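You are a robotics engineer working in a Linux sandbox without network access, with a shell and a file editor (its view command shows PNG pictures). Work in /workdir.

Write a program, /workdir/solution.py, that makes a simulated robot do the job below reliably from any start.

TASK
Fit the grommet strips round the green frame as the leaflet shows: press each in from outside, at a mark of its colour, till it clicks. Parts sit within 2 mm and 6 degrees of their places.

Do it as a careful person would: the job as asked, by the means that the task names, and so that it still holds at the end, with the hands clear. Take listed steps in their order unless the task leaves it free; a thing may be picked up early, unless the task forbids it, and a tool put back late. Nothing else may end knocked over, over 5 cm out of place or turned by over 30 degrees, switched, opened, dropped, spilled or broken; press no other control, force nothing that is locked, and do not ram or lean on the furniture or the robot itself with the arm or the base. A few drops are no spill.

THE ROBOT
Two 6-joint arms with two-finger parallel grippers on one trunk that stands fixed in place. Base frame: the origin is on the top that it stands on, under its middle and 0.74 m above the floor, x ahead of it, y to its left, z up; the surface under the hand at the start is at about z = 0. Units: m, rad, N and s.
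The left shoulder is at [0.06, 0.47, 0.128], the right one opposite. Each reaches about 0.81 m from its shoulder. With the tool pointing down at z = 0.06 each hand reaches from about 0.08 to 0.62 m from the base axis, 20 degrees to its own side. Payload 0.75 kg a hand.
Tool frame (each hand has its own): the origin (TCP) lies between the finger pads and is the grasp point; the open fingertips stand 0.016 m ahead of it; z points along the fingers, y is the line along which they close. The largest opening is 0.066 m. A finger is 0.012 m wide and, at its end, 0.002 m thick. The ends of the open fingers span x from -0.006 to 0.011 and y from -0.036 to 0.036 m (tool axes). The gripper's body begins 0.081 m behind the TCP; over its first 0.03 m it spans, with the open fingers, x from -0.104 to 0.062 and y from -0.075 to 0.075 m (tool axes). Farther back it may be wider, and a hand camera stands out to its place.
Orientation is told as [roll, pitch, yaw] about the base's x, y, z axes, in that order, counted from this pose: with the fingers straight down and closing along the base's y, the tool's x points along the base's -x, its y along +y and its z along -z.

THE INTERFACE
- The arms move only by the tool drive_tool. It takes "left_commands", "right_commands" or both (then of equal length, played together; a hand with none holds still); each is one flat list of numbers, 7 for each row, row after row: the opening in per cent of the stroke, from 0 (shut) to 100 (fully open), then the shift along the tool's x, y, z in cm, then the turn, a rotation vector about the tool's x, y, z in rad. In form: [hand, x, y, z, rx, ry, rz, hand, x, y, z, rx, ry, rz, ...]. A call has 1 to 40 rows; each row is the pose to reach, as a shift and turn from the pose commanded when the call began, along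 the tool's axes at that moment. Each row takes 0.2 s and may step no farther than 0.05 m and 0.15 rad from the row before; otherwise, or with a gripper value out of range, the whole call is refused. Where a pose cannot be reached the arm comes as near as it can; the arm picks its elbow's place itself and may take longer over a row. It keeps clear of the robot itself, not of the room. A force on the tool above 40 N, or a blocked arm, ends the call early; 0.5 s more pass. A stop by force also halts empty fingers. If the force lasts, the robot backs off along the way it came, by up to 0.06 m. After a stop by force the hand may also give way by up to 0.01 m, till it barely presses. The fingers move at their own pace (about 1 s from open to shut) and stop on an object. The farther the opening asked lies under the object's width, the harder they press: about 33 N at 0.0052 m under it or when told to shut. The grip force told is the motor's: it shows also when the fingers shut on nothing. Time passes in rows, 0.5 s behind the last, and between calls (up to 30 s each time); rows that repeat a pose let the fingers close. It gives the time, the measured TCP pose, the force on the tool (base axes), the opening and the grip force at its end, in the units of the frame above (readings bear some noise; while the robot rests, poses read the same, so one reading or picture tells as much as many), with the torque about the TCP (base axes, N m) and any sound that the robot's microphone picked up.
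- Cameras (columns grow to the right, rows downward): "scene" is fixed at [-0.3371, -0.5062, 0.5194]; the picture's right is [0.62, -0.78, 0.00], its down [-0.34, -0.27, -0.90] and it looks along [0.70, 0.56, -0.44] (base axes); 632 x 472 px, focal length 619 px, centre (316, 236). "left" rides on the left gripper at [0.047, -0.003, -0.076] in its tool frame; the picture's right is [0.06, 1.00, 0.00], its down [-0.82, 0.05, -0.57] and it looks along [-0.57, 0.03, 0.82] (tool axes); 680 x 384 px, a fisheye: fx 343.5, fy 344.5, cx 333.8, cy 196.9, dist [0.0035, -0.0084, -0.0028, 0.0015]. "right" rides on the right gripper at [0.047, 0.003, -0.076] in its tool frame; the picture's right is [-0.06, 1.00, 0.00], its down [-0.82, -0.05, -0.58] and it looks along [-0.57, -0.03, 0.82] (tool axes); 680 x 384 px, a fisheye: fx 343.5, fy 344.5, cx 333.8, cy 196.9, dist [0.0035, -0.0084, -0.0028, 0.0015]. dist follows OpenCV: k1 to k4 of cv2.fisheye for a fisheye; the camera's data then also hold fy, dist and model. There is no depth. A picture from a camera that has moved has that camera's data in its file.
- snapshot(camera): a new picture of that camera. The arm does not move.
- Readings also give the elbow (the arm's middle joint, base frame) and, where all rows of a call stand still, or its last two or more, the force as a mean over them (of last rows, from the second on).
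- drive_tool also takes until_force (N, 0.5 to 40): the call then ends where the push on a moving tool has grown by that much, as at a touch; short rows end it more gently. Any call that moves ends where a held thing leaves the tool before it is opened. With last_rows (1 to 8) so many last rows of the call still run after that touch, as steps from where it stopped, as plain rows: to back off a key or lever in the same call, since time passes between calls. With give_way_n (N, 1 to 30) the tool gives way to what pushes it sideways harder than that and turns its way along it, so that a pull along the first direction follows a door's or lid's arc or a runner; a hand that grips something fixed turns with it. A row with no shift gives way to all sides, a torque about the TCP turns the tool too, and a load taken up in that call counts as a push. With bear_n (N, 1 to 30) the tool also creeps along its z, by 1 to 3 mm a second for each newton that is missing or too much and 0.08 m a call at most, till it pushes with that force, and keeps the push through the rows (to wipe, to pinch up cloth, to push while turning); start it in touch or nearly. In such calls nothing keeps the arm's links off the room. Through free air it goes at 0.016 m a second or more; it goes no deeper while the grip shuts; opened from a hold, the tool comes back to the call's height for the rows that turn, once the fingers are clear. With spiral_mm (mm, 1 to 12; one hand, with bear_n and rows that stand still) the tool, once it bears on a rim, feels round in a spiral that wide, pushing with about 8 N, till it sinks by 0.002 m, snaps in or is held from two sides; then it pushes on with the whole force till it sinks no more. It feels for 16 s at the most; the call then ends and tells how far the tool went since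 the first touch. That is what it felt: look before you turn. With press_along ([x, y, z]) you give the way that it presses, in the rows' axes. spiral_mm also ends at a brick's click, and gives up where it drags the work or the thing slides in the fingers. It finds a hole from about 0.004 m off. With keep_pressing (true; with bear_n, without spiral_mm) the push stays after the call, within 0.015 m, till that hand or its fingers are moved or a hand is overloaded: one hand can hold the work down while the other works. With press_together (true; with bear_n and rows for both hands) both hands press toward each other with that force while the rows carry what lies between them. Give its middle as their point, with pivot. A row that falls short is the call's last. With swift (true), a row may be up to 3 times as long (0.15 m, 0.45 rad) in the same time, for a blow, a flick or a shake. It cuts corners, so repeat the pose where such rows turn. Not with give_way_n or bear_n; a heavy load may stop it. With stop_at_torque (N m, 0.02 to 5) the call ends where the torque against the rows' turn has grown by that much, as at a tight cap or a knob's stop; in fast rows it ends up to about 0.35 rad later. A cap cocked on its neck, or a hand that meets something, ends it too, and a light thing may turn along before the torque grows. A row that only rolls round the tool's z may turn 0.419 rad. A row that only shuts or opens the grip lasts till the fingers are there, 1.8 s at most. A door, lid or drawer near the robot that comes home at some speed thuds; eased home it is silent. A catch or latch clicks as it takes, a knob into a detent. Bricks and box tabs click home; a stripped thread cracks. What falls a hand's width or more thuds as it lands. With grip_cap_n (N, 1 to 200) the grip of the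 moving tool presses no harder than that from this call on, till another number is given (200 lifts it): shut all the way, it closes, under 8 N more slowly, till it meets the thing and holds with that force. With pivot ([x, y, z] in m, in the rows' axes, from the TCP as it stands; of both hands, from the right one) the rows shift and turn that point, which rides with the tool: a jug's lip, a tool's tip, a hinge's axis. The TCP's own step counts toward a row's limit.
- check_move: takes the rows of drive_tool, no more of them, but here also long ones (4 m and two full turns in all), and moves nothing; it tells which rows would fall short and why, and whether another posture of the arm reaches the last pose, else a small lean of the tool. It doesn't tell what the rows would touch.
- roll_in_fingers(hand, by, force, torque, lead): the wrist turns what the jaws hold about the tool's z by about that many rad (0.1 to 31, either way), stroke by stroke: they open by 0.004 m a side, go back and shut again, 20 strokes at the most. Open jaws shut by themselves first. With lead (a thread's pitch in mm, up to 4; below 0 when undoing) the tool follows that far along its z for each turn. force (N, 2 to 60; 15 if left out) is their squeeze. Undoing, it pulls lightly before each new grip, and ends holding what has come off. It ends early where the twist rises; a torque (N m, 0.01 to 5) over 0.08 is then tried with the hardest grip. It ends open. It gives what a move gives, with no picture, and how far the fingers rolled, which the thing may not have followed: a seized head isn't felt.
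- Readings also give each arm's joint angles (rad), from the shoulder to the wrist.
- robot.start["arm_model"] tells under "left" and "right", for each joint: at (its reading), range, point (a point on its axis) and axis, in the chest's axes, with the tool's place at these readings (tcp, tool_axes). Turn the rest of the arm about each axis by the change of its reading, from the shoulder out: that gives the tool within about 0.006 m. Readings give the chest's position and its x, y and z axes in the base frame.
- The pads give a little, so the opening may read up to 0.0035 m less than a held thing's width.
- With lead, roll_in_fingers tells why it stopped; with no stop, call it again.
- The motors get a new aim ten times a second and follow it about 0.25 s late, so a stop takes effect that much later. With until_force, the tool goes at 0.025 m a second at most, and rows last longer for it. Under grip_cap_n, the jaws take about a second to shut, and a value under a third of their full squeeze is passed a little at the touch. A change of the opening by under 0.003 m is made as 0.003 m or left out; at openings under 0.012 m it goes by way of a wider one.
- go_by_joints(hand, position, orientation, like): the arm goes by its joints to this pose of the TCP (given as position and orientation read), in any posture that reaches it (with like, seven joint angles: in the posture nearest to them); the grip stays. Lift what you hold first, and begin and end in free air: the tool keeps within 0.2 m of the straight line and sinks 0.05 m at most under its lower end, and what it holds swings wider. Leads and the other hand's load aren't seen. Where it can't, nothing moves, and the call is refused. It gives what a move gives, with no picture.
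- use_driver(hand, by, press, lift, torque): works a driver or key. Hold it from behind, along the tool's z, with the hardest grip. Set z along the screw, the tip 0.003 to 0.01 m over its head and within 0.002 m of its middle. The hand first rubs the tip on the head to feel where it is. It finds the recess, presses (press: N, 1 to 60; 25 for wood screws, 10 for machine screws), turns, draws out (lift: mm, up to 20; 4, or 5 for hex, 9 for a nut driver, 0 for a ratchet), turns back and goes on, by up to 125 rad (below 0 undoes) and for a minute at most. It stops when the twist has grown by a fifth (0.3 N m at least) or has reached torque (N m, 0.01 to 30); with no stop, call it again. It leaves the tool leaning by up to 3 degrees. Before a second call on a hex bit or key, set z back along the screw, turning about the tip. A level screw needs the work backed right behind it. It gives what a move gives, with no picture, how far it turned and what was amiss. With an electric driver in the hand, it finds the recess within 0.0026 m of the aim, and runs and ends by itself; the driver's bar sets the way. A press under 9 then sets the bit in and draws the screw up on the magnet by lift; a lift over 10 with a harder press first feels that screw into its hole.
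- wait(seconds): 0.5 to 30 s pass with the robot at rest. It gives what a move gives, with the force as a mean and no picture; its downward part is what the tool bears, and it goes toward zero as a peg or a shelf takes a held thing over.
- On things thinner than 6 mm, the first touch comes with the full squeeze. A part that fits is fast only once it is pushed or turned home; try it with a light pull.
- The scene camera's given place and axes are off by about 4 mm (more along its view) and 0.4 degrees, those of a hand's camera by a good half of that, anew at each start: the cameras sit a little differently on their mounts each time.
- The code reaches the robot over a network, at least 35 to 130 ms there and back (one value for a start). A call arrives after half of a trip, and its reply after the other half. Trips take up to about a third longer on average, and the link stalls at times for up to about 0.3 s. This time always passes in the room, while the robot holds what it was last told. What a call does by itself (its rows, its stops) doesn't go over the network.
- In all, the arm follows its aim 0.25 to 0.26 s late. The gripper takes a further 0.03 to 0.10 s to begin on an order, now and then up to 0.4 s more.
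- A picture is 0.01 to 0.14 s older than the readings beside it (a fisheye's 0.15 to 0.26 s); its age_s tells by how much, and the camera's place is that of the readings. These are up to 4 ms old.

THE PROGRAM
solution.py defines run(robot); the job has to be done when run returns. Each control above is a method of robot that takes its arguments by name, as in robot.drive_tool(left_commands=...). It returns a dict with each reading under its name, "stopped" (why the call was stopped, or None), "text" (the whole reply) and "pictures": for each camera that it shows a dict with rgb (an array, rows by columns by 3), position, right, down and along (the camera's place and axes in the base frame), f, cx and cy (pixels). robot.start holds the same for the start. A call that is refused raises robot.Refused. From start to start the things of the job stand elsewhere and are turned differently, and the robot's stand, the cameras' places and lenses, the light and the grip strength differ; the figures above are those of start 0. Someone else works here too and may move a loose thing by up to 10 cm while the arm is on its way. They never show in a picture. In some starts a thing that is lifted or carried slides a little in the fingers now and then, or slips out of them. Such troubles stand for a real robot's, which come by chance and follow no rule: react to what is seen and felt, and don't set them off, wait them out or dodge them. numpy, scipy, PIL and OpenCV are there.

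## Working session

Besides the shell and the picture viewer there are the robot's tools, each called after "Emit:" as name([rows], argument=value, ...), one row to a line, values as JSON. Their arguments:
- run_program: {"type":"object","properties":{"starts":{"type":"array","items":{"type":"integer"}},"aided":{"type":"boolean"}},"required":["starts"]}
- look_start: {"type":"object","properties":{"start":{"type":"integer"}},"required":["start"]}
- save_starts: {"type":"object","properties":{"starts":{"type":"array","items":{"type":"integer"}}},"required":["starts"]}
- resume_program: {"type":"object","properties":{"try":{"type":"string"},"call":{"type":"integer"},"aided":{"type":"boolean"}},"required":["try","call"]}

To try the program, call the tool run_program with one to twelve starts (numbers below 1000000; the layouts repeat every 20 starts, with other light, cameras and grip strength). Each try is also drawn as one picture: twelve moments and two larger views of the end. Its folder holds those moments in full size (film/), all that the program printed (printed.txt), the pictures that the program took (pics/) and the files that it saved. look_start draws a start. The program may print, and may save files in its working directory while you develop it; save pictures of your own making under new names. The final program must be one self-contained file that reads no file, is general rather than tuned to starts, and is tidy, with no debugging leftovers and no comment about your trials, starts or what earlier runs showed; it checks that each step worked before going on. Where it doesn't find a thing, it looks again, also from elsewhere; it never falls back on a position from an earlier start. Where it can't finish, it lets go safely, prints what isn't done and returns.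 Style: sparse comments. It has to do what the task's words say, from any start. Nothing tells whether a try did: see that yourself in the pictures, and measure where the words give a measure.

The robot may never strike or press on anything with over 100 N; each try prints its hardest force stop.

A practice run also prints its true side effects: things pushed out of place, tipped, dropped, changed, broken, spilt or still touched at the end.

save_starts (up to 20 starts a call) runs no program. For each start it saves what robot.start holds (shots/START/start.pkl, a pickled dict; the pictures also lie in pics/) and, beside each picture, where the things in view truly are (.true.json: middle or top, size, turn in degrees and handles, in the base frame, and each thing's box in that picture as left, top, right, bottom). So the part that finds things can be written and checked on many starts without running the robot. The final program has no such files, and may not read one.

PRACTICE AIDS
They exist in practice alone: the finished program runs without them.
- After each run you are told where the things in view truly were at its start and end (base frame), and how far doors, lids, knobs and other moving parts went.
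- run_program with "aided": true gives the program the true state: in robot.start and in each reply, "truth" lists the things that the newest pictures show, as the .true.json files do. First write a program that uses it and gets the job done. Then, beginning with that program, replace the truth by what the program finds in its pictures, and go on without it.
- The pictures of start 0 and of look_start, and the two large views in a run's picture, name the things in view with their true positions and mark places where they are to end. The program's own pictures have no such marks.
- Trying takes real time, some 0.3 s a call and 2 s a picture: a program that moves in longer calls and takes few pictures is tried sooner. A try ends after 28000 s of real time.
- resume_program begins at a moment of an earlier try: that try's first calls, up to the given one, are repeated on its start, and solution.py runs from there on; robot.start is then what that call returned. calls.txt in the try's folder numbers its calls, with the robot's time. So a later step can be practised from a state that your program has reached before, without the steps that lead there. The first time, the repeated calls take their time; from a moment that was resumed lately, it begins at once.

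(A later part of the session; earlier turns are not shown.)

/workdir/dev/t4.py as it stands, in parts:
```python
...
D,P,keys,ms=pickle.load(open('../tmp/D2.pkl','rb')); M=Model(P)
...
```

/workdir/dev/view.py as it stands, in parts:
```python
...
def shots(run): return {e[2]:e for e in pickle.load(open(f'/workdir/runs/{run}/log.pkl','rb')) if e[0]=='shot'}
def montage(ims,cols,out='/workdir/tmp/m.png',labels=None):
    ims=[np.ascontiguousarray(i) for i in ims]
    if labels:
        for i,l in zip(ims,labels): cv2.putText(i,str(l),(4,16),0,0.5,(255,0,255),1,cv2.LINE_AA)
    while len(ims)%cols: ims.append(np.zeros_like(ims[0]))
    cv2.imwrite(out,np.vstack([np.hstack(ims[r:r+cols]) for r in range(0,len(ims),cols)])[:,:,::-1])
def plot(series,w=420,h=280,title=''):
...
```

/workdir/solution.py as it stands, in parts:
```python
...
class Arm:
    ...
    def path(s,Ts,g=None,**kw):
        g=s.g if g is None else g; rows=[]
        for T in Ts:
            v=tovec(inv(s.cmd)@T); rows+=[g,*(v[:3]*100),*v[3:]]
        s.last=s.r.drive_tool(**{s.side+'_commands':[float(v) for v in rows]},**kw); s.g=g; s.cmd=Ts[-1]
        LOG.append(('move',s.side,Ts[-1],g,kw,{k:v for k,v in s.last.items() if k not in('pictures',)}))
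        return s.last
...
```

```bash
cd /workdir; cat dev/geo.py dev/view.py; cat dev/ba.py; cat dev/sba.py
```

```text
import numpy as np, cv2
from scipy.spatial.transform import Rotation as Rot
def campose(p):
    R=np.array([p['right'],p['down'],p['along']]).T
    u,_,v=np.linalg.svd(R); T=np.eye(4); T[:3,:3]=u@v; T[:3,3]=p['position']; return T
def inv(T):
    o=np.eye(4); o[:3,:3]=T[:3,:3].T; o[:3,3]=-T[:3,:3].T@T[:3,3]; return o
def se3(x):
    T=np.eye(4); T[:3,:3]=Rot.from_rotvec(x[3:6]).as_matrix(); T[:3,3]=x[:3]; return T
def tovec(T): return np.r_[T[:3,3],Rot.from_matrix(T[:3,:3]).as_rotvec()]
def ap(T,P): return P@T[:3,:3].T+T[:3,3]
def proj(p,P):
    r=np.hypot(P[...,0],P[...,1])+1e-12; th=np.arctan2(r,P[...,2]); k=p['dist']; t2=th*th
    d=th*(1+t2*(k[0]+t2*(k[1]+t2*(k[2]+t2*k[3]))))/r
    return np.stack([p['f']*d*P[...,0]+p['cx'],p['fy']*d*P[...,1]+p['cy']],-1)
def rays(p,uv):
    x=(uv[...,0]-p['cx'])/p['f']; y=(uv[...,1]-p['cy'])/p['fy']; d=np.hypot(x,y)+1e-12; th=d.copy(); k=p['dist']
    for i in range(6):
        t2=th*th; th=d/(1+t2*(k[0]+t2*(k[1]+t2*(k[2]+t2*k[3]))))
    s=np.sin(th)/d
    return np.stack([x*s,y*s,np.cos(th)],-1)
def samp(img,uv):
    sh=uv.shape[:-1]; m=uv.reshape(-1,2).astype(np.float32); n=len(m); pad=(-n)%256
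    m=np.vstack([m,np.zeros((pad,2),np.float32)]).reshape(-1,256,2)
    o=cv2.remap(img,m,None,cv2.INTER_CUBIC,borderMode=cv2.BORDER_REPLICATE)
    return o.reshape((-1,)+img.shape[2:])[:n].reshape(sh+img.shape[2:])
import pickle,cv2,numpy as np,sys
def shots(run): return {e[2]:e for e in pickle.load(open(f'/workdir/runs/{run}/log.pkl','rb')) if e[0]=='shot'}
def montage(ims,cols,out='/workdir/tmp/m.png',labels=None):
    ims=[np.ascontiguousarray(i) for i in ims]
    if labels:
        for i,l in zip(ims,labels): cv2.putText(i,str(l),(4,16),0,0.5,(255,0,255),1,cv2.LINE_AA)
    while len(ims)%cols: ims.append(np.zeros_like(ims[0]))
    cv2.imwrite(out,np.vstack([np.hstack(ims[r:r+cols]) for r in range(0,len(ims),cols)])[:,:,::-1])
def plot(series,w=420,h=280,title=''):
    im=np.full((h,w,3),255,np.uint8); X=np.concatenate([s[0] for s in series]); Y=np.concatenate([s[1] for s in series])
    x0,x1,y0,y1=X.min(),X.max()+1e-9,Y.min(),Y.max()+1e-9
    f=lambda x,y:(int((40+(x-x0)/(x1-x0)*(w-50))*16),int((h-20-(y-y0)/(y1-y0)*(h-40))*16))
    if y0<0<y1: cv2.line(im,f(x0,0),f(x1,0),(200,200,200),1,cv2.LINE_AA,4)
    if x0<0<x1: cv2.line(im,f(0,y0),f(0,y1),(200,200,200),1,cv2.LINE_AA,4)
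    for s,c in zip(series,[(0,0,220),(220,0,0),(0,150,0),(200,120,0),(150,0,150),(0,0,0)]):
        pts=[f(x,y) for x,y in zip(s[0],s[1])]
        for p in pts: cv2.circle(im,p,28,c,-1,cv2.LINE_AA,4)
        if len(s)>2:
            for a,b in zip(pts,pts[1:]): cv2.line(im,a,b,c,1,cv2.LINE_AA,4)
    for t,p in (('%.3g'%y1,(0,22)),('%.3g'%y0,(0,h-20)),('%.3g'%x0,(35,h-4)),('%.3g'%x1,(w-45,h-4)),(title,(w//2-40,12))): cv2.putText(im,t,p,0,.4,(0,0,0),1,cv2.LINE_AA)
    return im
from geo import *; from view import *
from scipy.optimize import least_squares
from scipy import ndimage as ndi
# params (mm)
names=['c0','c2','c3','c4','c5','c6','c7','c8','ar','az','m0','m1','m2','m3','m4','m5','m6','hl2','hl3','hl4','zm','wm','h0','pitch','hin','hout','gin','gout','hz','ex']
p0=dict(c0=114.5,c2=9.5,c3=0,c4=0,c5=0,c6=0,c7=0,c8=0,ar=3.5,az=5.5,hl2=6.3,hl3=11,hl4=15.8,zm=5.5,wm=1.3,h0=13,pitch=9.45,hin=3.5,hout=3.5,gin=5,gout=4,hz=0,ex=2)
first=[2,6,10,15,20,26,32]; npeg=[2,2,3,3,4,4,4]
for i in range(7): p0['m%d'%i]=p0['h0']+p0['pitch']*(first[i]+(npeg[i]-1)/2)
P0=np.array([p0[n] for n in names],float)
class Model:
    def __init__(s,P):
        s.q=q=dict(zip(names,P))
        ph=np.linspace(-np.pi,np.pi,2001)
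        r=q['c0']+sum(q['c%d'%k]*np.cos(k*ph) for k in range(2,9))
        xy=np.c_[r*np.sin(ph),r*np.cos(ph)]
        d=np.r_[0,np.cumsum(np.linalg.norm(np.diff(xy,axis=0),axis=1))]; s.S=d-d[1000]; s.xy=xy
        t=np.gradient(xy,axis=0); s.t=t/np.linalg.norm(t,axis=1)[:,None]; s.half=s.S[-1]
    def at(s,a):
        a=(np.asarray(a)+s.half)%(2*s.half)-s.half
        c=np.stack([np.interp(a,s.S,s.xy[:,0]),np.interp(a,s.S,s.xy[:,1]),0*a],-1)
        t=np.stack([np.interp(a,s.S,s.t[:,0]),np.interp(a,s.S,s.t[:,1]),0*a],-1)
        n=np.stack([-t[...,1],t[...,0],0*a],-1)
        return c,t,n
    def sil(s,a,side,eye):
        c,t,n=s.at(a); v=c-eye; vn=(v*n).sum(-1); vz=v[...,2]
        mn,mz=-vz*side,vn*side; ar,az=s.q['ar'],s.q['az']; e=s.q['ex']; qq=e/(e-1)
        A,B=np.abs(ar*mn),np.abs(az*mz); k=(A**qq+B**qq)**(1/qq)
        return c+n*(ar*np.sign(mn)*(A/k)**(qq-1))[...,None]+np.array([0,0,1.])*(az*np.sign(mz)*(B/k)**(qq-1))[...,None]
    def feat(s,F,eye):
        # F: kind, a, b, c
        q=s.q; out=np.zeros((len(F),3)); k=F[:,0]; Z=np.array([0,0,1.])
        m=k==0; out[m]=s.sil(F[m,1],F[m,2],eye)
        M=np.array([q['m%d'%i] for i in range(7)]); HL=np.array([q['hl%d'%n] for n in npeg])
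        m=(k==1)|(k==2); i=np.abs(F[m,1]).astype(int)-1
        a=np.sign(F[m,1])*M[i]+F[m,2]*HL[i]; c,t,n=s.at(a); out[m]=c+Z*q['zm']+n*(F[m,3]*q['wm'])[:,None]
        m=k==3; j=np.abs(F[m,1]).astype(int)-1; c,t,n=s.at(np.sign(F[m,1])*(q['h0']+q['pitch']*j))
        g=F[m,3]>0; off=np.where(F[m,2]>0,np.where(g,q['gout'],q['hout']),-np.where(g,q['gin'],q['hin']))
        out[m]=c+n*off[:,None]+Z*q['hz']
        return out
isg=np.ones(37,bool)
for f,n in zip(first,npeg): isg[f:f+n]=False
def green(img):
    f=img.astype(np.float32); return (f[...,1]-np.maximum(f[...,0],f[...,2]))/(f.sum(-1)/3+20)
def coarse(p,T,M):
    g=green(p['rgb'])>0.12
    g=ndi.binary_closing(g,iterations=2)
    D=(ndi.distance_transform_edt(~g)-ndi.distance_transform_edt(g)).astype(np.float32); D=cv2.GaussianBlur(D,(0,0),1.5)
    dark=cv2.dilate(cv2.morphologyEx((p['rgb'].max(-1)<70).astype(np.uint8),cv2.MORPH_OPEN,np.ones((9,9))),np.ones((9,9)))
    a=np.arange(-M.half,M.half,3); c=M.at(a)[0]
    for sc in (15,6,3):
        uv=proj(p,ap(T,c)); ok=(uv[:,0]>3)&(uv[:,0]<676)&(uv[:,1]>3)&(uv[:,1]<380)&(ap(T,c)[:,2]>0); ok[ok]=dark[uv[ok,1].astype(int),uv[ok,0].astype(int)]==0
        def res(x):
            Pc=ap(se3(x)@T,c[ok]); u=proj(p,Pc); rad=4.3*343/np.linalg.norm(Pc,axis=1)
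            return np.r_[np.maximum(ndi.map_coordinates(D,[u[:,1],u[:,0]],order=1,mode='nearest')+rad*.8,0),x[:3]/3,x[3:]/0.02]
        T=se3(least_squares(res,np.zeros(6),loss='cauchy',f_scale=sc,x_scale=[1,1,1,.005,.005,.005],diff_step=None).x)@T
    return T
def inside(uv,m=5): return (uv[...,0]>m)&(uv[...,0]<679-m)&(uv[...,1]>m)&(uv[...,1]<383-m)
def edge(img,uv,nr,R,mode):
    # nr points from green to other
    ts=np.arange(-R-3,R+3.01,0.5); tg=np.c_[-nr[:,1],nr[:,0]]
    pr=sum(samp(img,uv[:,None]+ts[None,:,None]*nr[:,None]+k*tg[:,None]) for k in ((-.8,0,.8) if mode!='end' else (-.4,0,.4)))/3
    ch=(pr[...,1]-np.maximum(pr[...,0],pr[...,2]))
    d=ch[:,:-6]-ch[:,6:]; i=d[:,3:-3].argmax(1)+6; ar=np.arange(len(uv))
    out=np.full(len(uv),np.nan); 
    for j in ar:
        s=pr[j,i[j]-6:i[j]+7]; f=s[:2].mean(0); b=s[-2:].mean(0)
        gf=(f[1]-max(f[0],f[2]))/(f.mean()+20); gb=(b[1]-max(b[0],b[2]))/(b.mean()+20)
        if gf<0.1 or gf-gb<0.1: continue
        if b.max()<75:
            if mode=='sil': continue
            w=b-f
        else: w=b-f*(b@f)/(f@f)
        y=(s-f)@w/((b-f)@w)
        out[j]=ts[i[j]]+2-np.trapezoid(np.clip(y[2:-2],-.2,1.2),dx=.5)
    return out
def measure(p,T,M,R=3,holes=True):
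    img=p['rgb'].astype(np.float32); eye=inv(T)[:3,3]; q=M.q
    Ms=np.array([q['m%d'%i] for i in range(7)]); HL=np.array([q['hl%d'%n] for n in npeg])
    Fs=[];UV=[];N=[]
    pr=lambda P: proj(p,ap(T,P))
    a=np.arange(-M.half+1,M.half,2.); a=a[np.abs(a)>14]
    for side in (1,-1):
        P=M.sil(a,side,eye); uv=pr(P); c,t,n=M.at(a); tg=pr(P+t*.5)-uv; tg/=np.linalg.norm(tg,axis=1)[:,None]
        nr=np.c_[-tg[:,1],tg[:,0]]; nr*=np.sign(((uv-pr(c))*nr).sum(1))[:,None]
        ok=inside(uv)&(ap(T,P)[:,2]>0)
        inm=(np.abs(np.abs(a)[:,None]-Ms)<HL+2).any(1); dm=((uv-pr(c+[0,0,q['zm']]))*nr).sum(1); sc=343/np.linalg.norm(P-eye,axis=1)
        ok&=~(inm&(dm<3+1.3*sc))
        hs=np.abs((np.abs(a)-q['h0'])/q['pitch']-np.round((np.abs(a)-q['h0'])/q['pitch']))*q['pitch']<3
        dh=np.minimum(((uv-pr(c+n*4))*nr).sum(1),((uv-pr(c-n*5))*nr).sum(1))
        ok&=~(hs&(dh<2.5+1.3*sc))
        if ok.sum()==0: continue
        o=edge(img,uv[ok],nr[ok],R,'sil'); g=np.isfinite(o)
        Fs.append(np.c_[np.zeros(g.sum()),a[ok][g],np.full(g.sum(),side),np.zeros(g.sum())]); UV.append((uv[ok]+nr[ok]*o[:,None])[g]); N.append(nr[ok][g])
    F=np.array([[1,sg*(i+1),e,0] for sg in(1,-1) for i in range(7) for e in (1,-1)],float)
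    P=M.feat(F,eye); uv=pr(P); F2=F.copy(); F2[:,2]*=1.05; nr=uv-pr(M.feat(F2,eye)); nr/=np.linalg.norm(nr,axis=1)[:,None]
    ok=inside(uv)&(ap(T,P)[:,2]>0)&(np.linalg.norm(P-eye,axis=1)<230)
    if ok.any():
        o=edge(img,uv[ok],nr[ok],R*2,'end'); g=np.isfinite(o)
        Fs.append(F[ok][g]); UV.append((uv[ok]+nr[ok]*o[:,None])[g]); N.append(nr[ok][g])
    if holes:
        F=np.array([[2,sg*(i+1),e,sd] for sg in(1,-1) for i in range(7) for e in (.6,0,-.6) for sd in (1,-1)],float)
        P=M.feat(F,eye); uv=pr(P); F2=F.copy(); F2[:,2]+=.05; tg=uv-pr(M.feat(F2,eye)); tg/=np.linalg.norm(tg,axis=1)[:,None]
        F2=F.copy(); F2[:,3]=0; nr=np.c_[-tg[:,1],tg[:,0]]; nr*=np.sign(((pr(M.feat(F2,eye))-uv)*nr).sum(1))[:,None]
        v=P-eye; ok=inside(uv)&(ap(T,P)[:,2]>0)&(np.linalg.norm(v,axis=1)<170)&(-v[:,2]/np.linalg.norm(v,axis=1)>.8)
        if ok.any():
            o=edge(img,uv[ok],nr[ok],1,'m'); g=np.isfinite(o)
            Fs.append(F[ok][g]); UV.append((uv[ok]+nr[ok]*o[:,None])[g]); N.append(nr[ok][g])
        F=np.array([[3,sg*(j+1),sd,isg[j]] for sg in(1,-1) for j in range(37) for sd in (1,-1)],float)
        P=M.feat(F,eye); uv=pr(P); n=M.at(np.sign(F[:,1])*(q['h0']+q['pitch']*(np.abs(F[:,1])-1)))[2]*F[:,2:3]
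        v=eye-P; dist=np.linalg.norm(v,axis=1); ok=inside(uv,9)&((v*n).sum(1)/dist>.48)&(dist<190)
        G=img[...,1]
        for f,u,d in zip(F[ok],uv[ok],dist[ok]):
            r=1.7*343/d+1; yy,xx=np.mgrid[-9:10,-9:10]; u=u.copy(); good=True
            for it in range(4):
                pa=samp(G,np.stack([xx,yy],-1)+u); rr=np.hypot(xx,yy*1.15)
                bg=np.median(pa[(rr>r)&(rr<r+1.5)]); lo=pa[rr<r].min()
                if lo>.55*bg or bg<70: good=False;break
                w=np.clip((.8*bg-pa)/(.8*bg-lo),0,.7)*(rr<r+.5); u+=[(w*xx).sum()/w.sum(),(w*yy).sum()/w.sum()]
            if good: Fs.append(np.array([f,f])); UV.append(np.array([u,u])); N.append(np.eye(2))
    return np.vstack(Fs),np.vstack(UV),np.vstack(N)
W=np.array([1,1.5,1,1.5])
def resid(p,T,M,m):
    F,UV,N=m; return ((proj(p,ap(T,M.feat(F,inv(T)[:3,3])))-UV)*N).sum(1)*W[F[:,0].astype(int)]
def fit(p,T,M,Rs=(5,3,2),holes=False):
    for R in Rs:
        m=measure(p,T,M,R,holes); T0=T
        x=least_squares(lambda x: np.r_[resid(p,se3(x)@T0,M,m),x[:3]/10,x[3:]/.05],np.zeros(6),loss='soft_l1',f_scale=.4,x_scale=[1,1,1,.005,.005,.005]).x
        T=se3(x)@T0
    return T,m
def slide(p,T,M):
    a=np.arange(-M.half,M.half,1.); c,t,n=M.at(a); q=M.q
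    Pc=ap(T,c+[0,0,q['zm']-.7]); uv=proj(p,Pc); g=samp(green(p['rgb']),uv); gc=samp(cv2.dilate(green(p['rgb']),np.ones((7,7))),proj(p,ap(T,c)))
    ok=inside(uv)&(gc>.12)&(Pc[:,2]>0); obs=(g<.05)*1.
    Ms=np.array([q['m%d'%i] for i in range(7)]); HL=np.array([q['hl%d'%n] for n in npeg])
    sh=np.arange(-20,21); sc=[(((np.abs(np.abs(a-d)[:,None]-Ms)<HL).any(1)-.5)*(obs-.5))[ok].sum() for d in sh]; d=sh[np.argmax(sc)]
    A=M.at(a[ok])[0]; B=M.at(a[ok]+d)[0]; u=proj(p,ap(T,B))
    x=least_squares(lambda x:(proj(p,ap(se3(x)@T,A))-u).ravel(),np.zeros(6),x_scale=[1,1,1,.005,.005,.005]).x
    return se3(x)@T
def readT(p):
    C=campose(p); C[:3,3]*=1000; Fr=np.eye(4); Fr[:3,3]=[340,103,88]; return inv(C)@Fr
def draw(p,T,M,m,z=2):
    im=cv2.resize(p['rgb'],None,fx=z,fy=z,interpolation=cv2.INTER_CUBIC); F,UV,N=m
    u=proj(p,ap(T,M.feat(F,inv(T)[:3,3])))
    for a,b in zip(u,UV):
        cv2.circle(im,tuple(((b+.5)*z*16-8).astype(int)),16,(0,0,255),-1,cv2.LINE_AA,4); cv2.circle(im,tuple(((a+.5)*z*16-8).astype(int)),16,(255,0,0),-1,cv2.LINE_AA,4)
    return im
if __name__=='__main__':
    M=Model(P0); D={}
    for run in ('004_start0','005_start0'):
        for k,e in shots(run).items():
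            if k[0] in 'LRt':
                p=e[3]; T=coarse(p,readT(p),M)
                try:
                    T,m=fit(p,T,M,(5,3)); T=slide(p,T,M); T,m=fit(p,T,M)
                except Exception as ex: print(k,ex); continue
                r=resid(p,T,M,m); d=tovec(inv(readT(p))@T); C=tovec(readT(p)@inv(T))
                print(run[:3],k,len(r),(m[0][:,0]==1).sum(),np.round(np.median(np.abs(r)),2),np.round(C[:3],1),np.round(np.degrees(C[3:]),1))
                D[run[:3]+k]=[p,T,e]
    pickle.dump(D,open('../tmp/D.pkl','wb'))
from geo import *; from view import *
from scipy.optimize import least_squares
np.set_printoptions(precision=2,suppress=True,linewidth=200)
sn=['L','t','h','k','pitch','len','r','splay','tipk','endk','cap']
def init(n): return np.array([{2:8.5,3:13.3,4:18}[n],4,5,.009,9.4,9.5,1.4,0,1,0,1.4])
def pts(P,n,F,eye):
    L,t,h,k,pitch,ln,r,splay,tipk,endk,cap=P; o=np.zeros((len(F),3)); m=F[:,0]==0
    u,v,w=F[m,1:4].T; y=u*(L+endk*v*t); o[m]=np.c_[k*y*y/2-v*t,y,w*h]
    m=~m; i,a,ph=F[m,1:4].T; y=(i-(n-1)/2)*pitch; d=np.c_[np.cos(splay*y*.01),-np.sin(splay*y*.01),0*y]
    base=np.c_[k*y*y/2*tipk,y,0*y]; c=base+d*((ln-cap)*a)[:,None]; v=c-eye; v/=np.linalg.norm(v,axis=1)[:,None]
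    e1=np.cross(v,d); e1/=np.linalg.norm(e1,axis=1)[:,None]; e2=np.cross(e1,v)
    e=e1*np.sin(ph)[:,None]+e2*np.cos(ph)[:,None]; ed=(e*d).sum(1); s=np.sqrt(r*r*(1-ed**2)+cap*cap*ed**2)
    o[m]=c+(r*r*(e-d*ed[:,None])+cap*cap*d*ed[:,None])/s[:,None]
    return o
def feats(n):
    F=[];dF=[]
    for v in(0,1):
        for w in(-1,1):
            for u in np.linspace(-.88,.88,5*n): F.append([0,u,v,w]); dF.append([0,.01,0,0])
    for u in(-1,1):
        for w in(-1,1):
            for v in(.35,.65): F.append([0,u,v,w]); dF.append([0,0,.01,0])
        for v in(0,1):
            for w in(-.6,-.2,.2,.6): F.append([0,u,v,w]); dF.append([0,0,0,.01])
    for i in range(n):
        for ph in(-np.pi/2,np.pi/2):
            for a in np.linspace(.1,.95,7): F.append([1,i,a,ph]); dF.append([0,0,.01,0])
        for ph in(-.8,-.3,.3,.8): F.append([1,i,1,ph]); dF.append([0,0,0,.01])
    return np.array(F),np.array(dF)
def mask(p,T,P,n,Z=4):
    eye=inv(T)[:3,3]; us=np.linspace(-1,1,7); polys=[]
    for a,b in zip(us,us[1:]): polys.append([[0,u,v,w] for u in(a,b) for v in(0,1) for w in(-1,1)])
    for i in range(n): polys.append([[1,i,0,s*np.pi/2] for s in(1,-1)]+[[1,i,1,ph] for ph in np.linspace(-np.pi,np.pi,13)])
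    uv=[proj(p,ap(T,pts(P,n,np.array(f,float),eye))) for f in polys]; o=np.floor(np.vstack(uv).min(0))-8; sz=((np.vstack(uv).max(0)-o+8)*Z).astype(int)
    m=np.zeros(sz[::-1],np.uint8)
    for u in uv: cv2.fillConvexPoly(m,cv2.convexHull(((u-o)*Z*16).astype(np.int32)),1,8,4)
    return lambda q: m[np.clip(((q[...,1]-o[1])*Z+.5).astype(int),0,sz[1]-1),np.clip(((q[...,0]-o[0])*Z+.5).astype(int),0,sz[0]-1)]>0
def chan(pr,n):
    R,G,B=pr[...,0],pr[...,1],pr[...,2]; s=(R+G+B)/3+15
    return {2:(R-1.25*G)/s,3:(.62*G-B)/s*1.6,4:-np.log(R+15)*.8}[n]
def smeasure(p,T,P,n,R):
    img=p['rgb'].astype(np.float32); eye=inv(T)[:3,3]; F,dF=feats(n); cov=mask(p,T,P,n)
    uv=proj(p,ap(T,pts(P,n,F,eye))); tg=proj(p,ap(T,pts(P,n,F+dF,eye)))-uv; tg/=np.linalg.norm(tg,axis=1)[:,None]+1e-12; nr=np.c_[-tg[:,1],tg[:,0]]
    nr[cov(uv+nr*.7)]*=-1
    ok=~cov(uv+nr*.7)&~cov(uv+nr*3+tg)&~cov(uv+nr*3-tg)&cov(uv-nr*2.5)&(uv[:,0]>5)&(uv[:,0]<674)&(uv[:,1]>5)&(uv[:,1]<378)
    F,uv,nr,tg=F[ok],uv[ok],nr[ok],tg[ok]; ts=np.arange(-R-3,R+3.01,.5)
    pr=sum(samp(img,uv[:,None]+ts[None,:,None]*nr[:,None]+k*tg[:,None]) for k in(-.6,0,.6))/3; ch=chan(pr,n)
    d=ch[:,:-6]-ch[:,6:]; d=d[:,3:-3]; i=d.argmax(1)+6; ar=np.arange(len(uv)); ok=d.max(1)>.2
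    s=pr[ar[:,None],i[:,None]+np.arange(-5,6)]; f=s[:,:2].mean(1); b=s[:,-2:].mean(1)
    w=b-f if n==4 else b-f*((b*f).sum(1)/(f*f).sum(1))[:,None]
    y=((s-f[:,None])*w[:,None]).sum(-1)/(((b-f)*w).sum(1)[:,None]+1e-6); ok&=np.linalg.norm(w,axis=1)>12
    o=ts[i]+2-np.trapezoid(np.clip(y[:,1:-1],-.2,1.2),dx=.5,axis=1)
    return F[ok],(uv+nr*o[:,None])[ok],nr[ok]
def sres(p,T,P,n,m): return ((proj(p,ap(T,pts(P,n,m[0],inv(T)[:3,3])))-m[1])*m[2]).sum(1)
def sfit(p,T,P,n,Rs=(6,4,2,2)):
    for R in Rs:
        m=smeasure(p,T,P,n,R); T0=T
        x=least_squares(lambda x:np.r_[sres(p,T0@se3(x),P,n,m),x[:3]/3,x[3:]/(.02 if R>3 else .1)],np.zeros(6),loss='cauchy',f_scale=R/5,x_scale=[1,1,1,.05,.05,.05]).x; T=T0@se3(x)
    return T,m
def sdraw(p,T,P,n,m,z=4,r=75):
    c=proj(p,ap(T,np.array([[3.,0,0]])))[0].astype(int); im=cv2.resize(cv2.getRectSubPix(p['rgb'],(2*r+1,2*(r*2//3)+1),tuple(c*1.)),None,fx=z,fy=z,interpolation=cv2.INTER_CUBIC); o=c-[r,r*2//3]
    for a,b in zip(proj(p,ap(T,pts(P,n,m[0],inv(T)[:3,3]))),m[1]):
        cv2.circle(im,tuple(((b-o+.5)*z*16-8).astype(int)),20,(0,0,255),-1,cv2.LINE_AA,4); cv2.circle(im,tuple(((a-o+.5)*z*16-8).astype(int)),16,(0,255,0),-1,cv2.LINE_AA,4)
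    return im
if __name__=='__main__':
    import json
    th=json.load(open('../shots/0/pics/000_scene.true.json'))['things']; S=shots('004_start0'); ims=[]; out={}
    for n,nm in((4,'long'),(3,'medium'),(2,'short')):
        P=init(n); data=[]
        for k,e in S.items():
            if k[0] not in 'lms': continue
            p=e[3]; C=campose(p); C[:3,3]=C[:3,3]*1000; Tt=np.eye(4); Tt[:3,3]=np.array(e[4]['right_position'])*1000
            C=Tt@se3(np.r_[0,3.3,0,np.radians([1.1,0,1.4])])@inv(Tt)@C
            for t in th:
                if not t['name'].startswith(nm): continue
                W=se3(np.r_[np.array(t['centre'])*1000,0,0,np.radians(3)])@se3(np.r_[-3,0,0,0,0,0.]); T=inv(C)@W; uv=proj(p,T[:3,3])
                if T[2,3]<0 or np.linalg.norm(T[:3,3])>150 or not(60<uv[0]<620 and 25<uv[1]<260) or (uv[1]>100 and abs(uv[0]-340)>60): continue
                ch=chan(p['rgb'].astype(np.float32),n); cov=mask(p,T,P,n); yy,xx=np.mgrid[-40:41,-70:71]; g=np.stack([xx,yy],-1)+uv.round(); tp=cov(g).astype(np.float32)
                reg=cv2.getRectSubPix(ch,(141+60,81+60),tuple(uv.round())); sc=cv2.matchTemplate(reg,tp,cv2.TM_CCOEFF_NORMED); _,v,_,loc=cv2.minMaxLoc(sc)
                if v<.6: continue
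                T[:3,3]=rays(p,uv+np.array(loc)-30)*np.linalg.norm(T[:3,3]); T,m=sfit(p,T,P,n); data.append([p,T,m,k])
        for it in range(4):
            def res(x): return np.concatenate([sres(p,T@se3(x[11+6*i:17+6*i]),P+x[:11],n,m) for i,(p,T,m,k) in enumerate(data)]+[[(P[4]+x[4]-9.4)*100],(P+x[:11]-init(n))/[1,1,1,.01,1,1,1,1,1,.3,1],x[11:]*.1])
            x=least_squares(res,np.zeros(11+6*len(data)),loss='cauchy',f_scale=.4,x_scale='jac',max_nfev=12).x; P=P+x[:11]
            for i,d in enumerate(data): d[1],d[2]=sfit(d[0],d[1]@se3(x[11+6*i:17+6*i]),P,n,(2,))
        print(nm,len(data),{a:round(float(b),4) for a,b in zip(sn,P)},np.median(np.abs(np.concatenate([sres(p,T,P,n,m) for p,T,m,k in data])))); out[n]=P
        ims+=[sdraw(p,T,P,n,m,3) for p,T,m,k in data[::max(1,len(data)//8)][:8]]
    montage(ims,4); pickle.dump(out,open('../tmp/SP.pkl','wb'))
```

View /workdir/start0/pics/000_scene.png

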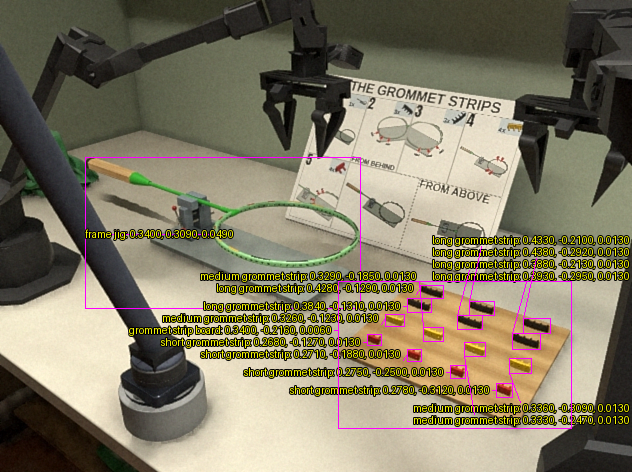

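View /workdir/start0/pics/000_right.png

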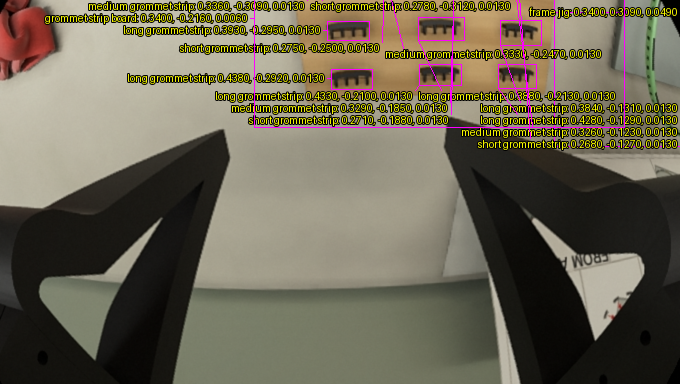

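```bash
cd /workdir; python3 -c "
import json
d=json.load(open('shots/0/pics/000_scene.true.json'))
print(d.keys())
for t in d['things']: print(t)
import pickle
s=pickle.load(open('shots/0/start.pkl','rb'))
print(s.keys()); print(s['arm_model'])
print({k:v for k,v in s['pictures']['right'].items() if k!='rgb'})
"; cat dev/t4.py; ls runs/005_start0 runs/005_start0/film
```

```text
dict_keys(['time_s', 'things'])
{'name': 'frame jig', 'centre': [0.34, 0.309, 0.049], 'size': [0.668, 0.217, 0.097], 'yaw': -90.0, 'tilt': 0, 'foot_top_z': [0.0, 0.097], 'box': [85, 157, 360, 308]}
{'name': 'short grommet strip', 'centre': [0.278, -0.312, 0.013], 'size': [0.017, 0.01, 0.014], 'yaw': -87.0, 'tilt': 90, 'foot_top_z': [0.008, 0.018], 'box': [496, 383, 512, 397]}
{'name': 'short grommet strip', 'centre': [0.275, -0.25, 0.013], 'size': [0.017, 0.01, 0.014], 'yaw': -87.0, 'tilt': 90, 'foot_top_z': [0.008, 0.018], 'box': [450, 365, 465, 378]}
{'name': 'medium grommet strip', 'centre': [0.336, -0.309, 0.013], 'size': [0.027, 0.01, 0.014], 'yaw': -87.0, 'tilt': 90, 'foot_top_z': [0.008, 0.018], 'box': [509, 358, 531, 373]}
{'name': 'medium grommet strip', 'centre': [0.333, -0.247, 0.013], 'size': [0.027, 0.01, 0.014], 'yaw': -87.0, 'tilt': 90, 'foot_top_z': [0.008, 0.018], 'box': [464, 342, 485, 356]}
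{'name': 'long grommet strip', 'centre': [0.393, -0.295, 0.013], 'size': [0.036, 0.01, 0.014], 'yaw': -87.0, 'tilt': 90, 'foot_top_z': [0.008, 0.018], 'box': [512, 333, 540, 349]}
{'name': 'long grommet strip', 'centre': [0.388, -0.213, 0.013], 'size': [0.036, 0.01, 0.014], 'yaw': -87.0, 'tilt': 90, 'foot_top_z': [0.008, 0.018], 'box': [457, 315, 482, 329]}
{'name': 'long grommet strip', 'centre': [0.384, -0.131, 0.013], 'size': [0.036, 0.01, 0.014], 'yaw': -87.0, 'tilt': 90, 'foot_top_z': [0.008, 0.018], 'box': [407, 298, 431, 312]}
{'name': 'long grommet strip', 'centre': [0.438, -0.292, 0.013], 'size': [0.036, 0.01, 0.014], 'yaw': -87.0, 'tilt': 90, 'foot_top_z': [0.008, 0.018], 'box': [523, 318, 550, 333]}
{'name': 'long grommet strip', 'centre': [0.433, -0.21, 0.013], 'size': [0.036, 0.01, 0.014], 'yaw': -87.0, 'tilt': 90, 'foot_top_z': [0.008, 0.018], 'box': [469, 301, 494, 315]}
{'name': 'long grommet strip', 'centre': [0.428, -0.129, 0.013], 'size': [0.036, 0.01, 0.014], 'yaw': -87.0, 'tilt': 90, 'foot_top_z': [0.008, 0.018], 'box': [420, 285, 443, 298]}
{'name': 'medium grommet strip', 'centre': [0.329, -0.185, 0.013], 'size': [0.027, 0.01, 0.014], 'yaw': -87.0, 'tilt': 90, 'foot_top_z': [0.008, 0.018], 'box': [423, 327, 443, 341]}
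{'name': 'medium grommet strip', 'centre': [0.326, -0.123, 0.013], 'size': [0.027, 0.01, 0.014], 'yaw': -87.0, 'tilt': 90, 'foot_top_z': [0.008, 0.018], 'box': [385, 314, 404, 326]}
{'name': 'short grommet strip', 'centre': [0.271, -0.188, 0.013], 'size': [0.017, 0.01, 0.014], 'yaw': -87.0, 'tilt': 90, 'foot_top_z': [0.008, 0.018], 'box': [407, 349, 421, 361]}
{'name': 'short grommet strip', 'centre': [0.268, -0.127, 0.013], 'size': [0.017, 0.01, 0.014], 'yaw': -87.0, 'tilt': 90, 'foot_top_z': [0.008, 0.018], 'box': [367, 334, 381, 345]}
{'name': 'grommet strip board', 'centre': [0.34, -0.216, 0.006], 'size': [0.25, 0.23, 0.011], 'yaw': -87.0, 'tilt': 0, 'foot_top_z': [0.0, 0.011], 'box': [338, 281, 571, 428]}
dict_keys(['stopped', 'text', 't', 'left_position', 'left_orientation', 'left_force', 'left_torque', 'left_gripper_width', 'left_finger_force', 'left_joint angles', 'left_elbow', 'right_position', 'right_orientation', 'right_force', 'right_torque', 'right_gripper_width', 'right_finger_force', 'right_joint angles', 'right_elbow', 'chest position', 'chest axes', 'pictures', 'arm_model'])
{'left': {'at': [0.95661, 0.61418, 0.0, 0.61296, 0.00105, 1.93924, 0.95068], 'range': [[-3.05433, 3.05433], [-1.81514, 1.22173], [0.0, 0.0], [0.03491, 3.10669], [-3.05433, 3.05433], [-1.8326, 2.19911], [-3.05433, 3.05433]], 'point': [[0.06, 0.47, -0.048], [0.06, 0.47, 0.0], [0.06, 0.47, 0.0], [0.1877, 0.2889, 0.2109], [0.2962, 0.135, 0.2783], [0.3504, 0.0581, 0.312], [0.3488, 0.0601, 0.2072]], 'axis': [[0.0, 0.0, -1.0], [0.8173, 0.5762, 0.0], [0.0, 0.0, 0.0], [0.8173, 0.5762, 0.0], [-0.5425, 0.7695, -0.3369], [0.8175, 0.5759, -0.001], [0.0151, -0.0198, 0.9997]], 'slides': [False, False, False, False, False, False, False], 'tcp': [0.3475, 0.062, 0.1123], 'tool_axes': [[-0.9999, 0.0054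, 0.0144], [0.0057, 0.9998, 0.0197], [-0.0143, 0.0198, -0.9997]]}, 'right': {'at': [0.43633, 0.07261, 0.0, 1.43361, -0.00017, 1.65702, 0.43284], 'range': [[-3.05433, 3.05433], [-1.81514, 1.22173], [0.0, 0.0], [0.03491, 3.10669], [-3.05433, 3.05433], [-1.8326, 2.19911], [-3.05433, 3.05433]], 'point': [[0.06, -0.47, -0.048], [0.06, -0.47, 0.0], [0.06, -0.47, 0.0], [0.1336, -0.4357, 0.2949], [0.3145, -0.3513, 0.3078], [0.4049, -0.3092, 0.3142], [0.4028, -0.3101, 0.2095]], 'axis': [[0.0, 0.0, 1.0], [-0.4227, 0.9063, 0.0], [0.0, 0.0, 0.0], [-0.4227, 0.9063, 0.0], [0.9044, 0.4218, 0.0644], [-0.4226, 0.9063, -0.0002], [-0.0197, -0.0094, -0.9998]], 'slides': [False, False, False, False, False, False, False], 'tcp': [0.401, -0.311, 0.1145], 'tool_axes': [[-0.9998, -0.0026, 0.0189], [-0.0027, 1.0, -0.0093], [-0.0189, -0.0094, -0.9998]]}}
{'position': array([ 0.3548, -0.3076,  0.3192]), 'right': array([ 0.056 ,  0.9984, -0.0102]), 'down': array([ 0.8272, -0.0406,  0.5604]), 'along': array([ 0.5591, -0.0398, -0.8282]), 'f': 343.5, 'cx': 333.8, 'cy': 196.9, 'fy': 344.5, 'dist': array([ 0.0035, -0.0084, -0.0028,  0.0015]), 'model': 'fisheye', 'age_s': 0.208}
from ba import *; from kin import *
D,P,keys,ms=pickle.load(open('../tmp/D2.pkl','rb')); M=Model(P)
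st=pickle.load(open('../shots/0/start.pkl','rb'))
np.set_printoptions(precision=2,suppress=True,linewidth=200)
side='left'; K=Kin(st,side); data=[]
for k in keys:
    p,T,e=D[k]
    if e[1]!=side: continue
    q=np.array(e[4][side+'_joint angles'])[K.idx]; Tt=toolT(e[4],side); X=inv(Tt)@campose(p)
    r=resid(p,T,M,ms[k]); w=1/(1+(r/.4)**2)
    A=np.array([(resid(p,se3(np.eye(6)[i]*h)@T,M,ms[k])-r)/h for i,h in enumerate([.01]*3+[1e-4]*3)]).T
    H=A.T@(A*w[:,None])/.3**2; C=np.linalg.inv(H)
    Tf,pts,axs=K.fk(q,True)
    q=q+least_squares(lambda d: np.r_[tovec(inv(K.fk(q+d))@Tt)*[1,1,1,.1,.1,.1],d*.01],np.zeros(6)).x
    data.append((k,q,X,T,C,Tt))
def grav(q):
    T,pts,axs=K.fk(q,True); ms_=[(1,(pts[1]+pts[2])/2,.8),(2,(pts[2]+pts[4])/2,.7),(4,(pts[4]*.6+T[:3,3]*.4),.5),(5,ap(T,np.array([-.02,0,-.12])),.5)]
    return np.array([sum(np.cross(c-pts[j],[0,0,-9.8*m])@axs[j] for l,c,m in ms_ if l>=j) for j in range(6)])
G=[grav(d[1]) for d in data]
def errs(x,use):
    out=[]
    for (k,q,X,T,C,Tt),g in zip(data,G):
        dq=x[:6]*.01+(x[13:19]*.01*g if 'g' in use else 0)+(x[20:26]*.01*np.sin(q)+x[26:32]*.01*np.cos(q) if 's' in use else 0)+(x[32:38]*.01*q if 'l' in use else 0)
        Tc=K.fk(q+dq)@inv(K.fk(q))@Tt@X@se3(x[6:12]*[.001,.001,.001,.01,.01,.01]); Fr=np.eye(4); Fr[:3,3]=[.34,.0985,.088+x[12]*.001]
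        Tp=inv(Tc)@Fr; Tp[:3,3]*=1000*105.2/105*(1+x[19]*.01)
        out.append(tovec(Tp@inv(T)))
    return out
for use in ('','g','gl','gs'):
    def res(x):
        return np.r_[np.concatenate([np.linalg.solve(np.linalg.cholesky(d[4]+np.diag([.2**2]*3+[.002**2]*3)),e) for e,d in zip(errs(x,use),data)]),x[:6]/5,x[6:9]/2.5,x[9:12]/.4,x[12]/10,x[13:19]/3,x[19]/.5,x[20:]/2]
    r=least_squares(res,np.zeros(38),loss='soft_l1'); x=r.x
    print(use,r.cost,'off',x[:6],'cam',x[6:12],'z',x[12],'k',x[13:19],'scale',x[19],x[20:])
    E=np.array([np.r_[e[:3]+np.cross(e[3:],[0,-14,105]),np.degrees(e[3:])] for e in errs(x,use)]); print(np.median(np.abs(E),0))
    if use=='gs':
        for d,e in zip(data,E): print(d[0].ljust(10),e,np.sqrt(np.diag(d[4]))[:3])
runs/005_start0:
calls.txt
film
film.png
log.pkl
pics
printed.txt
solution.py

runs/005_start0/film:
00_0s.png
01_18s.png
02_28s.png
03_47s.png
04_63s.png
05_78s.png
06_90s.png
07_109s.png
08_130s.png
09_154s.png
10_172s.png
11_196s.png
```

```bash
cd /workdir; sed -n '/^def dump/,$p' solution.py; cat dev/t8.py; python3 -c "
import pickle,numpy as np
np.set_printoptions(precision=4,suppress=True,linewidth=200)
import sys; sys.path.insert(0,'dev')
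from ba import names
D,P,keys,ms=pickle.load(open('tmp/D2.pkl','rb')); print(dict(zip(names,np.round(P,3).tolist())))
print(pickle.load(open('tmp/SP.pkl','rb')))
"
```

```text
def dump(): pickle.dump(LOG,open('log.pkl','wb'))
def run(robot):
    L=Arm(robot,'left'); rec=[]
    print(robot.check_move(left_commands=[100,0,0,0,0,0,0]))
    print(robot.check_move(left_commands=[100,-60,0,0,0,0,0]))
    T=tool([0.28,0.12,0.16],0); L.go(T,hold=2); q0=L.ik(T,L.q())
    def st(tag,dq,n=1,hold=2):
        a=L.ik(L.cmd,q0); b=q0+dq
        L.path([L.fk(a+(b-a)*k/n) for k in range(1,n+1)]+[L.fk(b)]*hold); rec.append((tag,dq.copy(),L.q()-q0,L.tau(),L.last['t']))
    S=np.array([1,1,1.5,2,2,3.])*1e-3
    for k in list(range(0,24))+list(range(24,-24,-1))+list(range(-24,10)): st('ramp',S*k)
    rng=np.random.default_rng(0)
    for n in (2,4,8):
        for i in range(12):
            sg=rng.choice([-1,1],6); st('away',-sg*S*rng.uniform(15,30,6),2,hold=0); st('back%d'%n,np.zeros(6),n)
    d=np.zeros(6)
    for i in range(80):
        d=np.clip(d+rng.normal(0,7,6)*S,-25*S,25*S); st('rand',d,2)
    pickle.dump(rec,open('rec.pkl','wb'))
from ba import *; from kin import *
D,P,keys,ms=pickle.load(open('../tmp/D2.pkl','rb')); M=Model(P)
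st=pickle.load(open('../shots/0/start.pkl','rb')); K=Kin(st,'left')
np.set_printoptions(precision=1,suppress=True,linewidth=200)
LOG=pickle.load(open('../runs/006_start0/log.pkl','rb'))
T=None; cmd=np.zeros(6); first_=None
for e in LOG[3:]:
    if e[0]=='move': cmd+=np.r_[e[2]*1000,e[3]*1000]; continue
    p=e[3]; C=campose(p); C[:3,3]*=1000; Tt=toolT(e[4],'left'); Tt[:3,3]*=1000
    if T is None: T=coarse(p,readT(p),M); T,m=fit(p,T,M,(5,3)); T=slide(p,T,M); T,m=fit(p,T,M);  X=inv(Tt)@C
    else: T=inv(C)@Cl@T
    T,m=fit(p,T,M,(3,2),holes=True); Cl=C
    true=inv(T)@inv(X); q=np.array(e[4]['left_joint angles'])[K.idx]; Tq=K.fk(q); Tq[:3,3]*=1000
    if first_ is None: first_=(true,Tt,C@inv(X),Tq,q)
    f=lambda A:np.r_[tovec(A)[:3],1000*(tovec(A)[3:])]
    print(cmd[:3],'true',f(inv(first_[0])@true),'read',f(inv(first_[1])@Tt),'cam',f(inv(first_[2])@C@inv(X))[3:],'dq',(q-first_[4])*1000)
{'c0': 113.351, 'c2': 7.462, 'c3': 0.018, 'c4': -0.719, 'c5': 0.015, 'c6': -0.127, 'c7': 0.004, 'c8': -0.093, 'ar': 3.295, 'az': 4.818, 'm0': 37.693, 'm1': 75.329, 'm2': 117.671, 'm3': 164.773, 'm4': 216.584, 'm5': 273.026, 'm6': 329.484, 'hl2': 6.431, 'hl3': 11.22, 'hl4': 15.929, 'zm': 5.527, 'wm': 1.765, 'h0': 14.115, 'pitch': 9.416, 'hin': 3.502, 'hout': 3.134, 'gin': 4.162, 'gout': 3.355, 'hz': -0.031, 'ex': 2.72}
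{4: array([17.924 ,  4.0435,  4.9896,  0.0086,  9.4   ,  9.6891,  1.5386,  0.0293,  1.0378,  0.0148,  1.8192]), 3: array([13.3302,  4.097 ,  4.8804,  0.0088,  9.4   ,  9.5247,  1.7369,  0.0256,  0.9554, -0.0252,  1.5874]), 2: array([ 8.5114,  3.9585,  4.9271,  0.0067,  9.4   ,  9.6305,  1.6272,  0.1092,  1.0085, -0.0182,  2.0311])}
```

```bash
cd /workdir/dev; python3 -c "
from view import *
S=shots('005_start0'); print(list(S))
S4=shots('004_start0'); print(list(S4))
ks=[k for k in S if k.startswith('FR')]
montage([S[k][3]['rgb'] for k in ks[:6]],2,labels=ks[:6])
"
```

```text
['LT240', 'LT225', 'LT210', 'LT195', 'LT180', 'LT165', 'LT150', 'LT135', 'LT120', 'LT105', 'LT90', 'LT75', 'LT60', 'LT45', 'LT30', 'LI100', 'LI80', 'LI60', 'LI40', 'LI20', 'LI0', 'LI-20', 'LI-40', 'LI-60', 'LI-80', 'LI-100', 'LI-120', 'LI-140', 'LI-160', 'LI-180', 'LI-200', 'LI-220', 'top0', 'top1', 'top2', 'top3', 'top4', 'top5', 'top6', 'top7', 'RT210', 'RT225', 'RT240', 'RT255', 'RT270', 'RT285', 'RT300', 'RT315', 'RT330', 'RT345', 'F0', 'FR0', 'F1', 'FR1', 'F2', 'FR2', 'F3', 'FR3', 'F4', 'FR4', 'F5', 'FR5', 'F6', 'FR6', 'F7', 'FR7', 'F8', 'FR8', 'F9', 'FR9']
['top0', 'top1', 'top2', 'L240', 'L225', 'L210', 'L195', 'L180', 'L165', 'L150', 'L135', 'L120', 'L105', 'L90', 'L75', 'L60', 'L45', 'L30', 'L15', 'L0', 'L-15', 'L-30', 'R210', 'R225', 'R240', 'R255', 'R270', 'R285', 'R300', 'R315', 'R330', 'long0', 'long1', 'long2', 'long3', 'long4', 'long5', 'long6', 'long7', 'med0', 'med1', 'med2', 'med3', 'med4', 'med5', 'med6', 'med7', 'short0', 'short1', 'short2', 'short3', 'short4', 'short5', 'short6', 'short7']
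```

View /workdir/tmp/m.png

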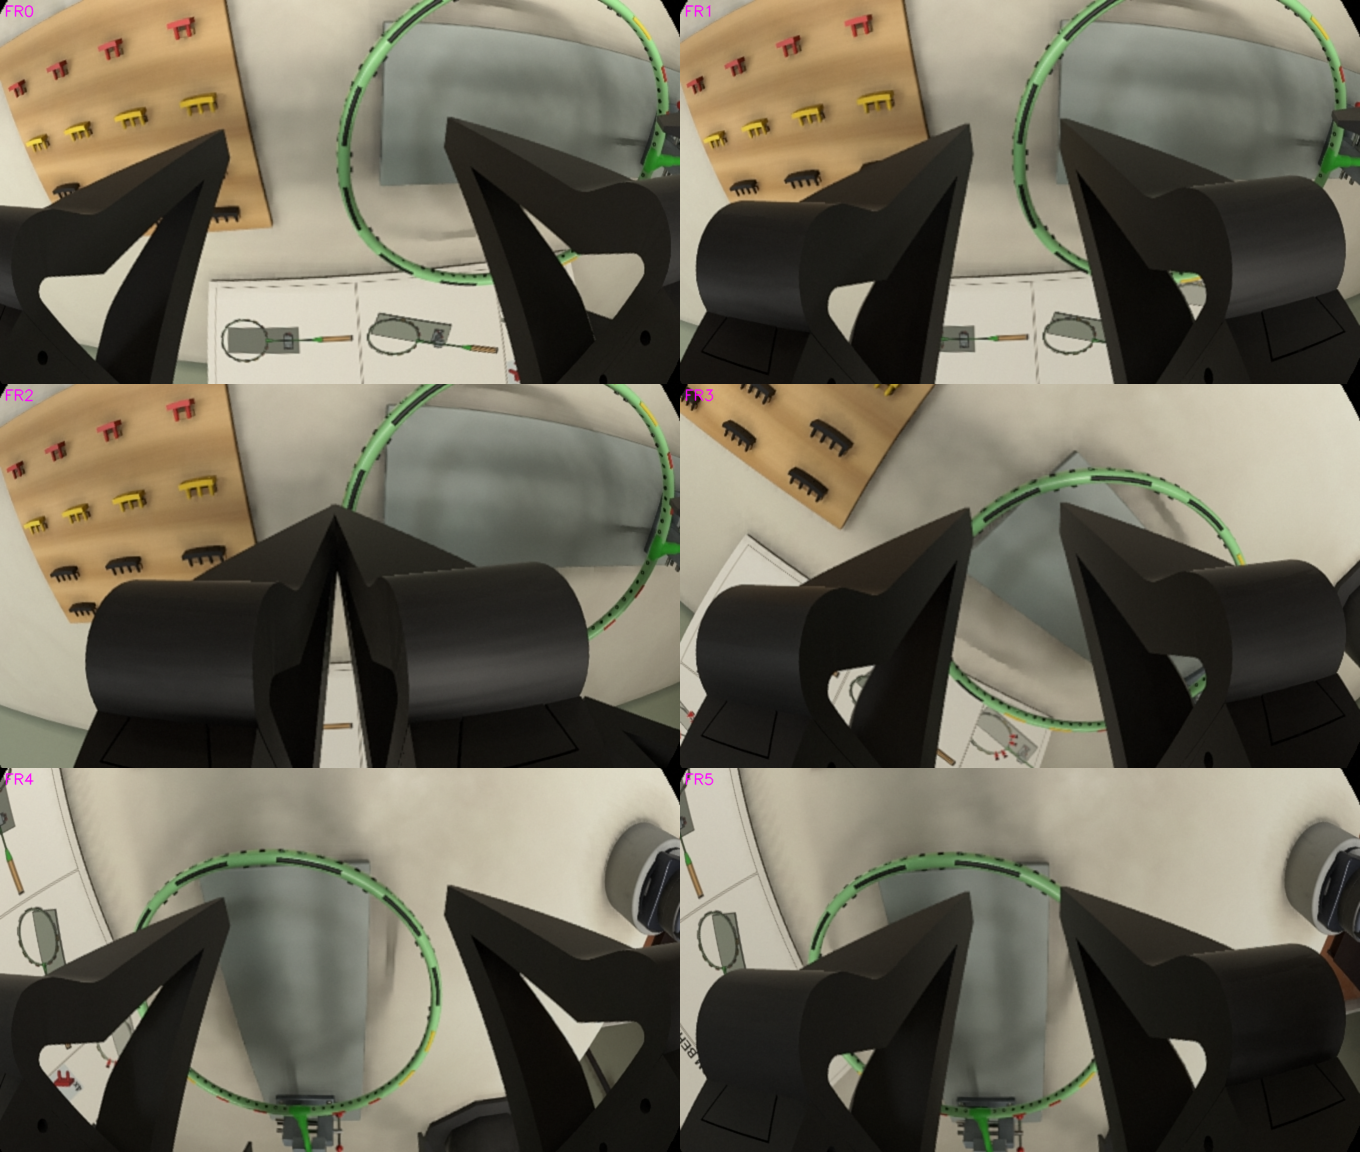

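```bash
cd /workdir/dev; python3 -c "
from view import *
rec=pickle.load(open('../runs/008_start0/rec.pkl','rb'))
ims=[]
for tag in ('ramp','rand'):
  R=[r for r in rec if r[0]==tag]; c=np.array([r[1] for r in R])*1e3; a=np.array([r[2] for r in R])*1e3
  for j in range(6):
    if tag=='ramp': ims.append(plot([(c[:,j],a[:,j],1)],title='j%d'%j))
    else: ims.append(plot([(np.diff(a[:,j]),(c-a)[1:,j])],title='e vs move j%d'%j))
montage(ims,3,out='../tmp/m2.png')
"
```

```text
(no output)
```

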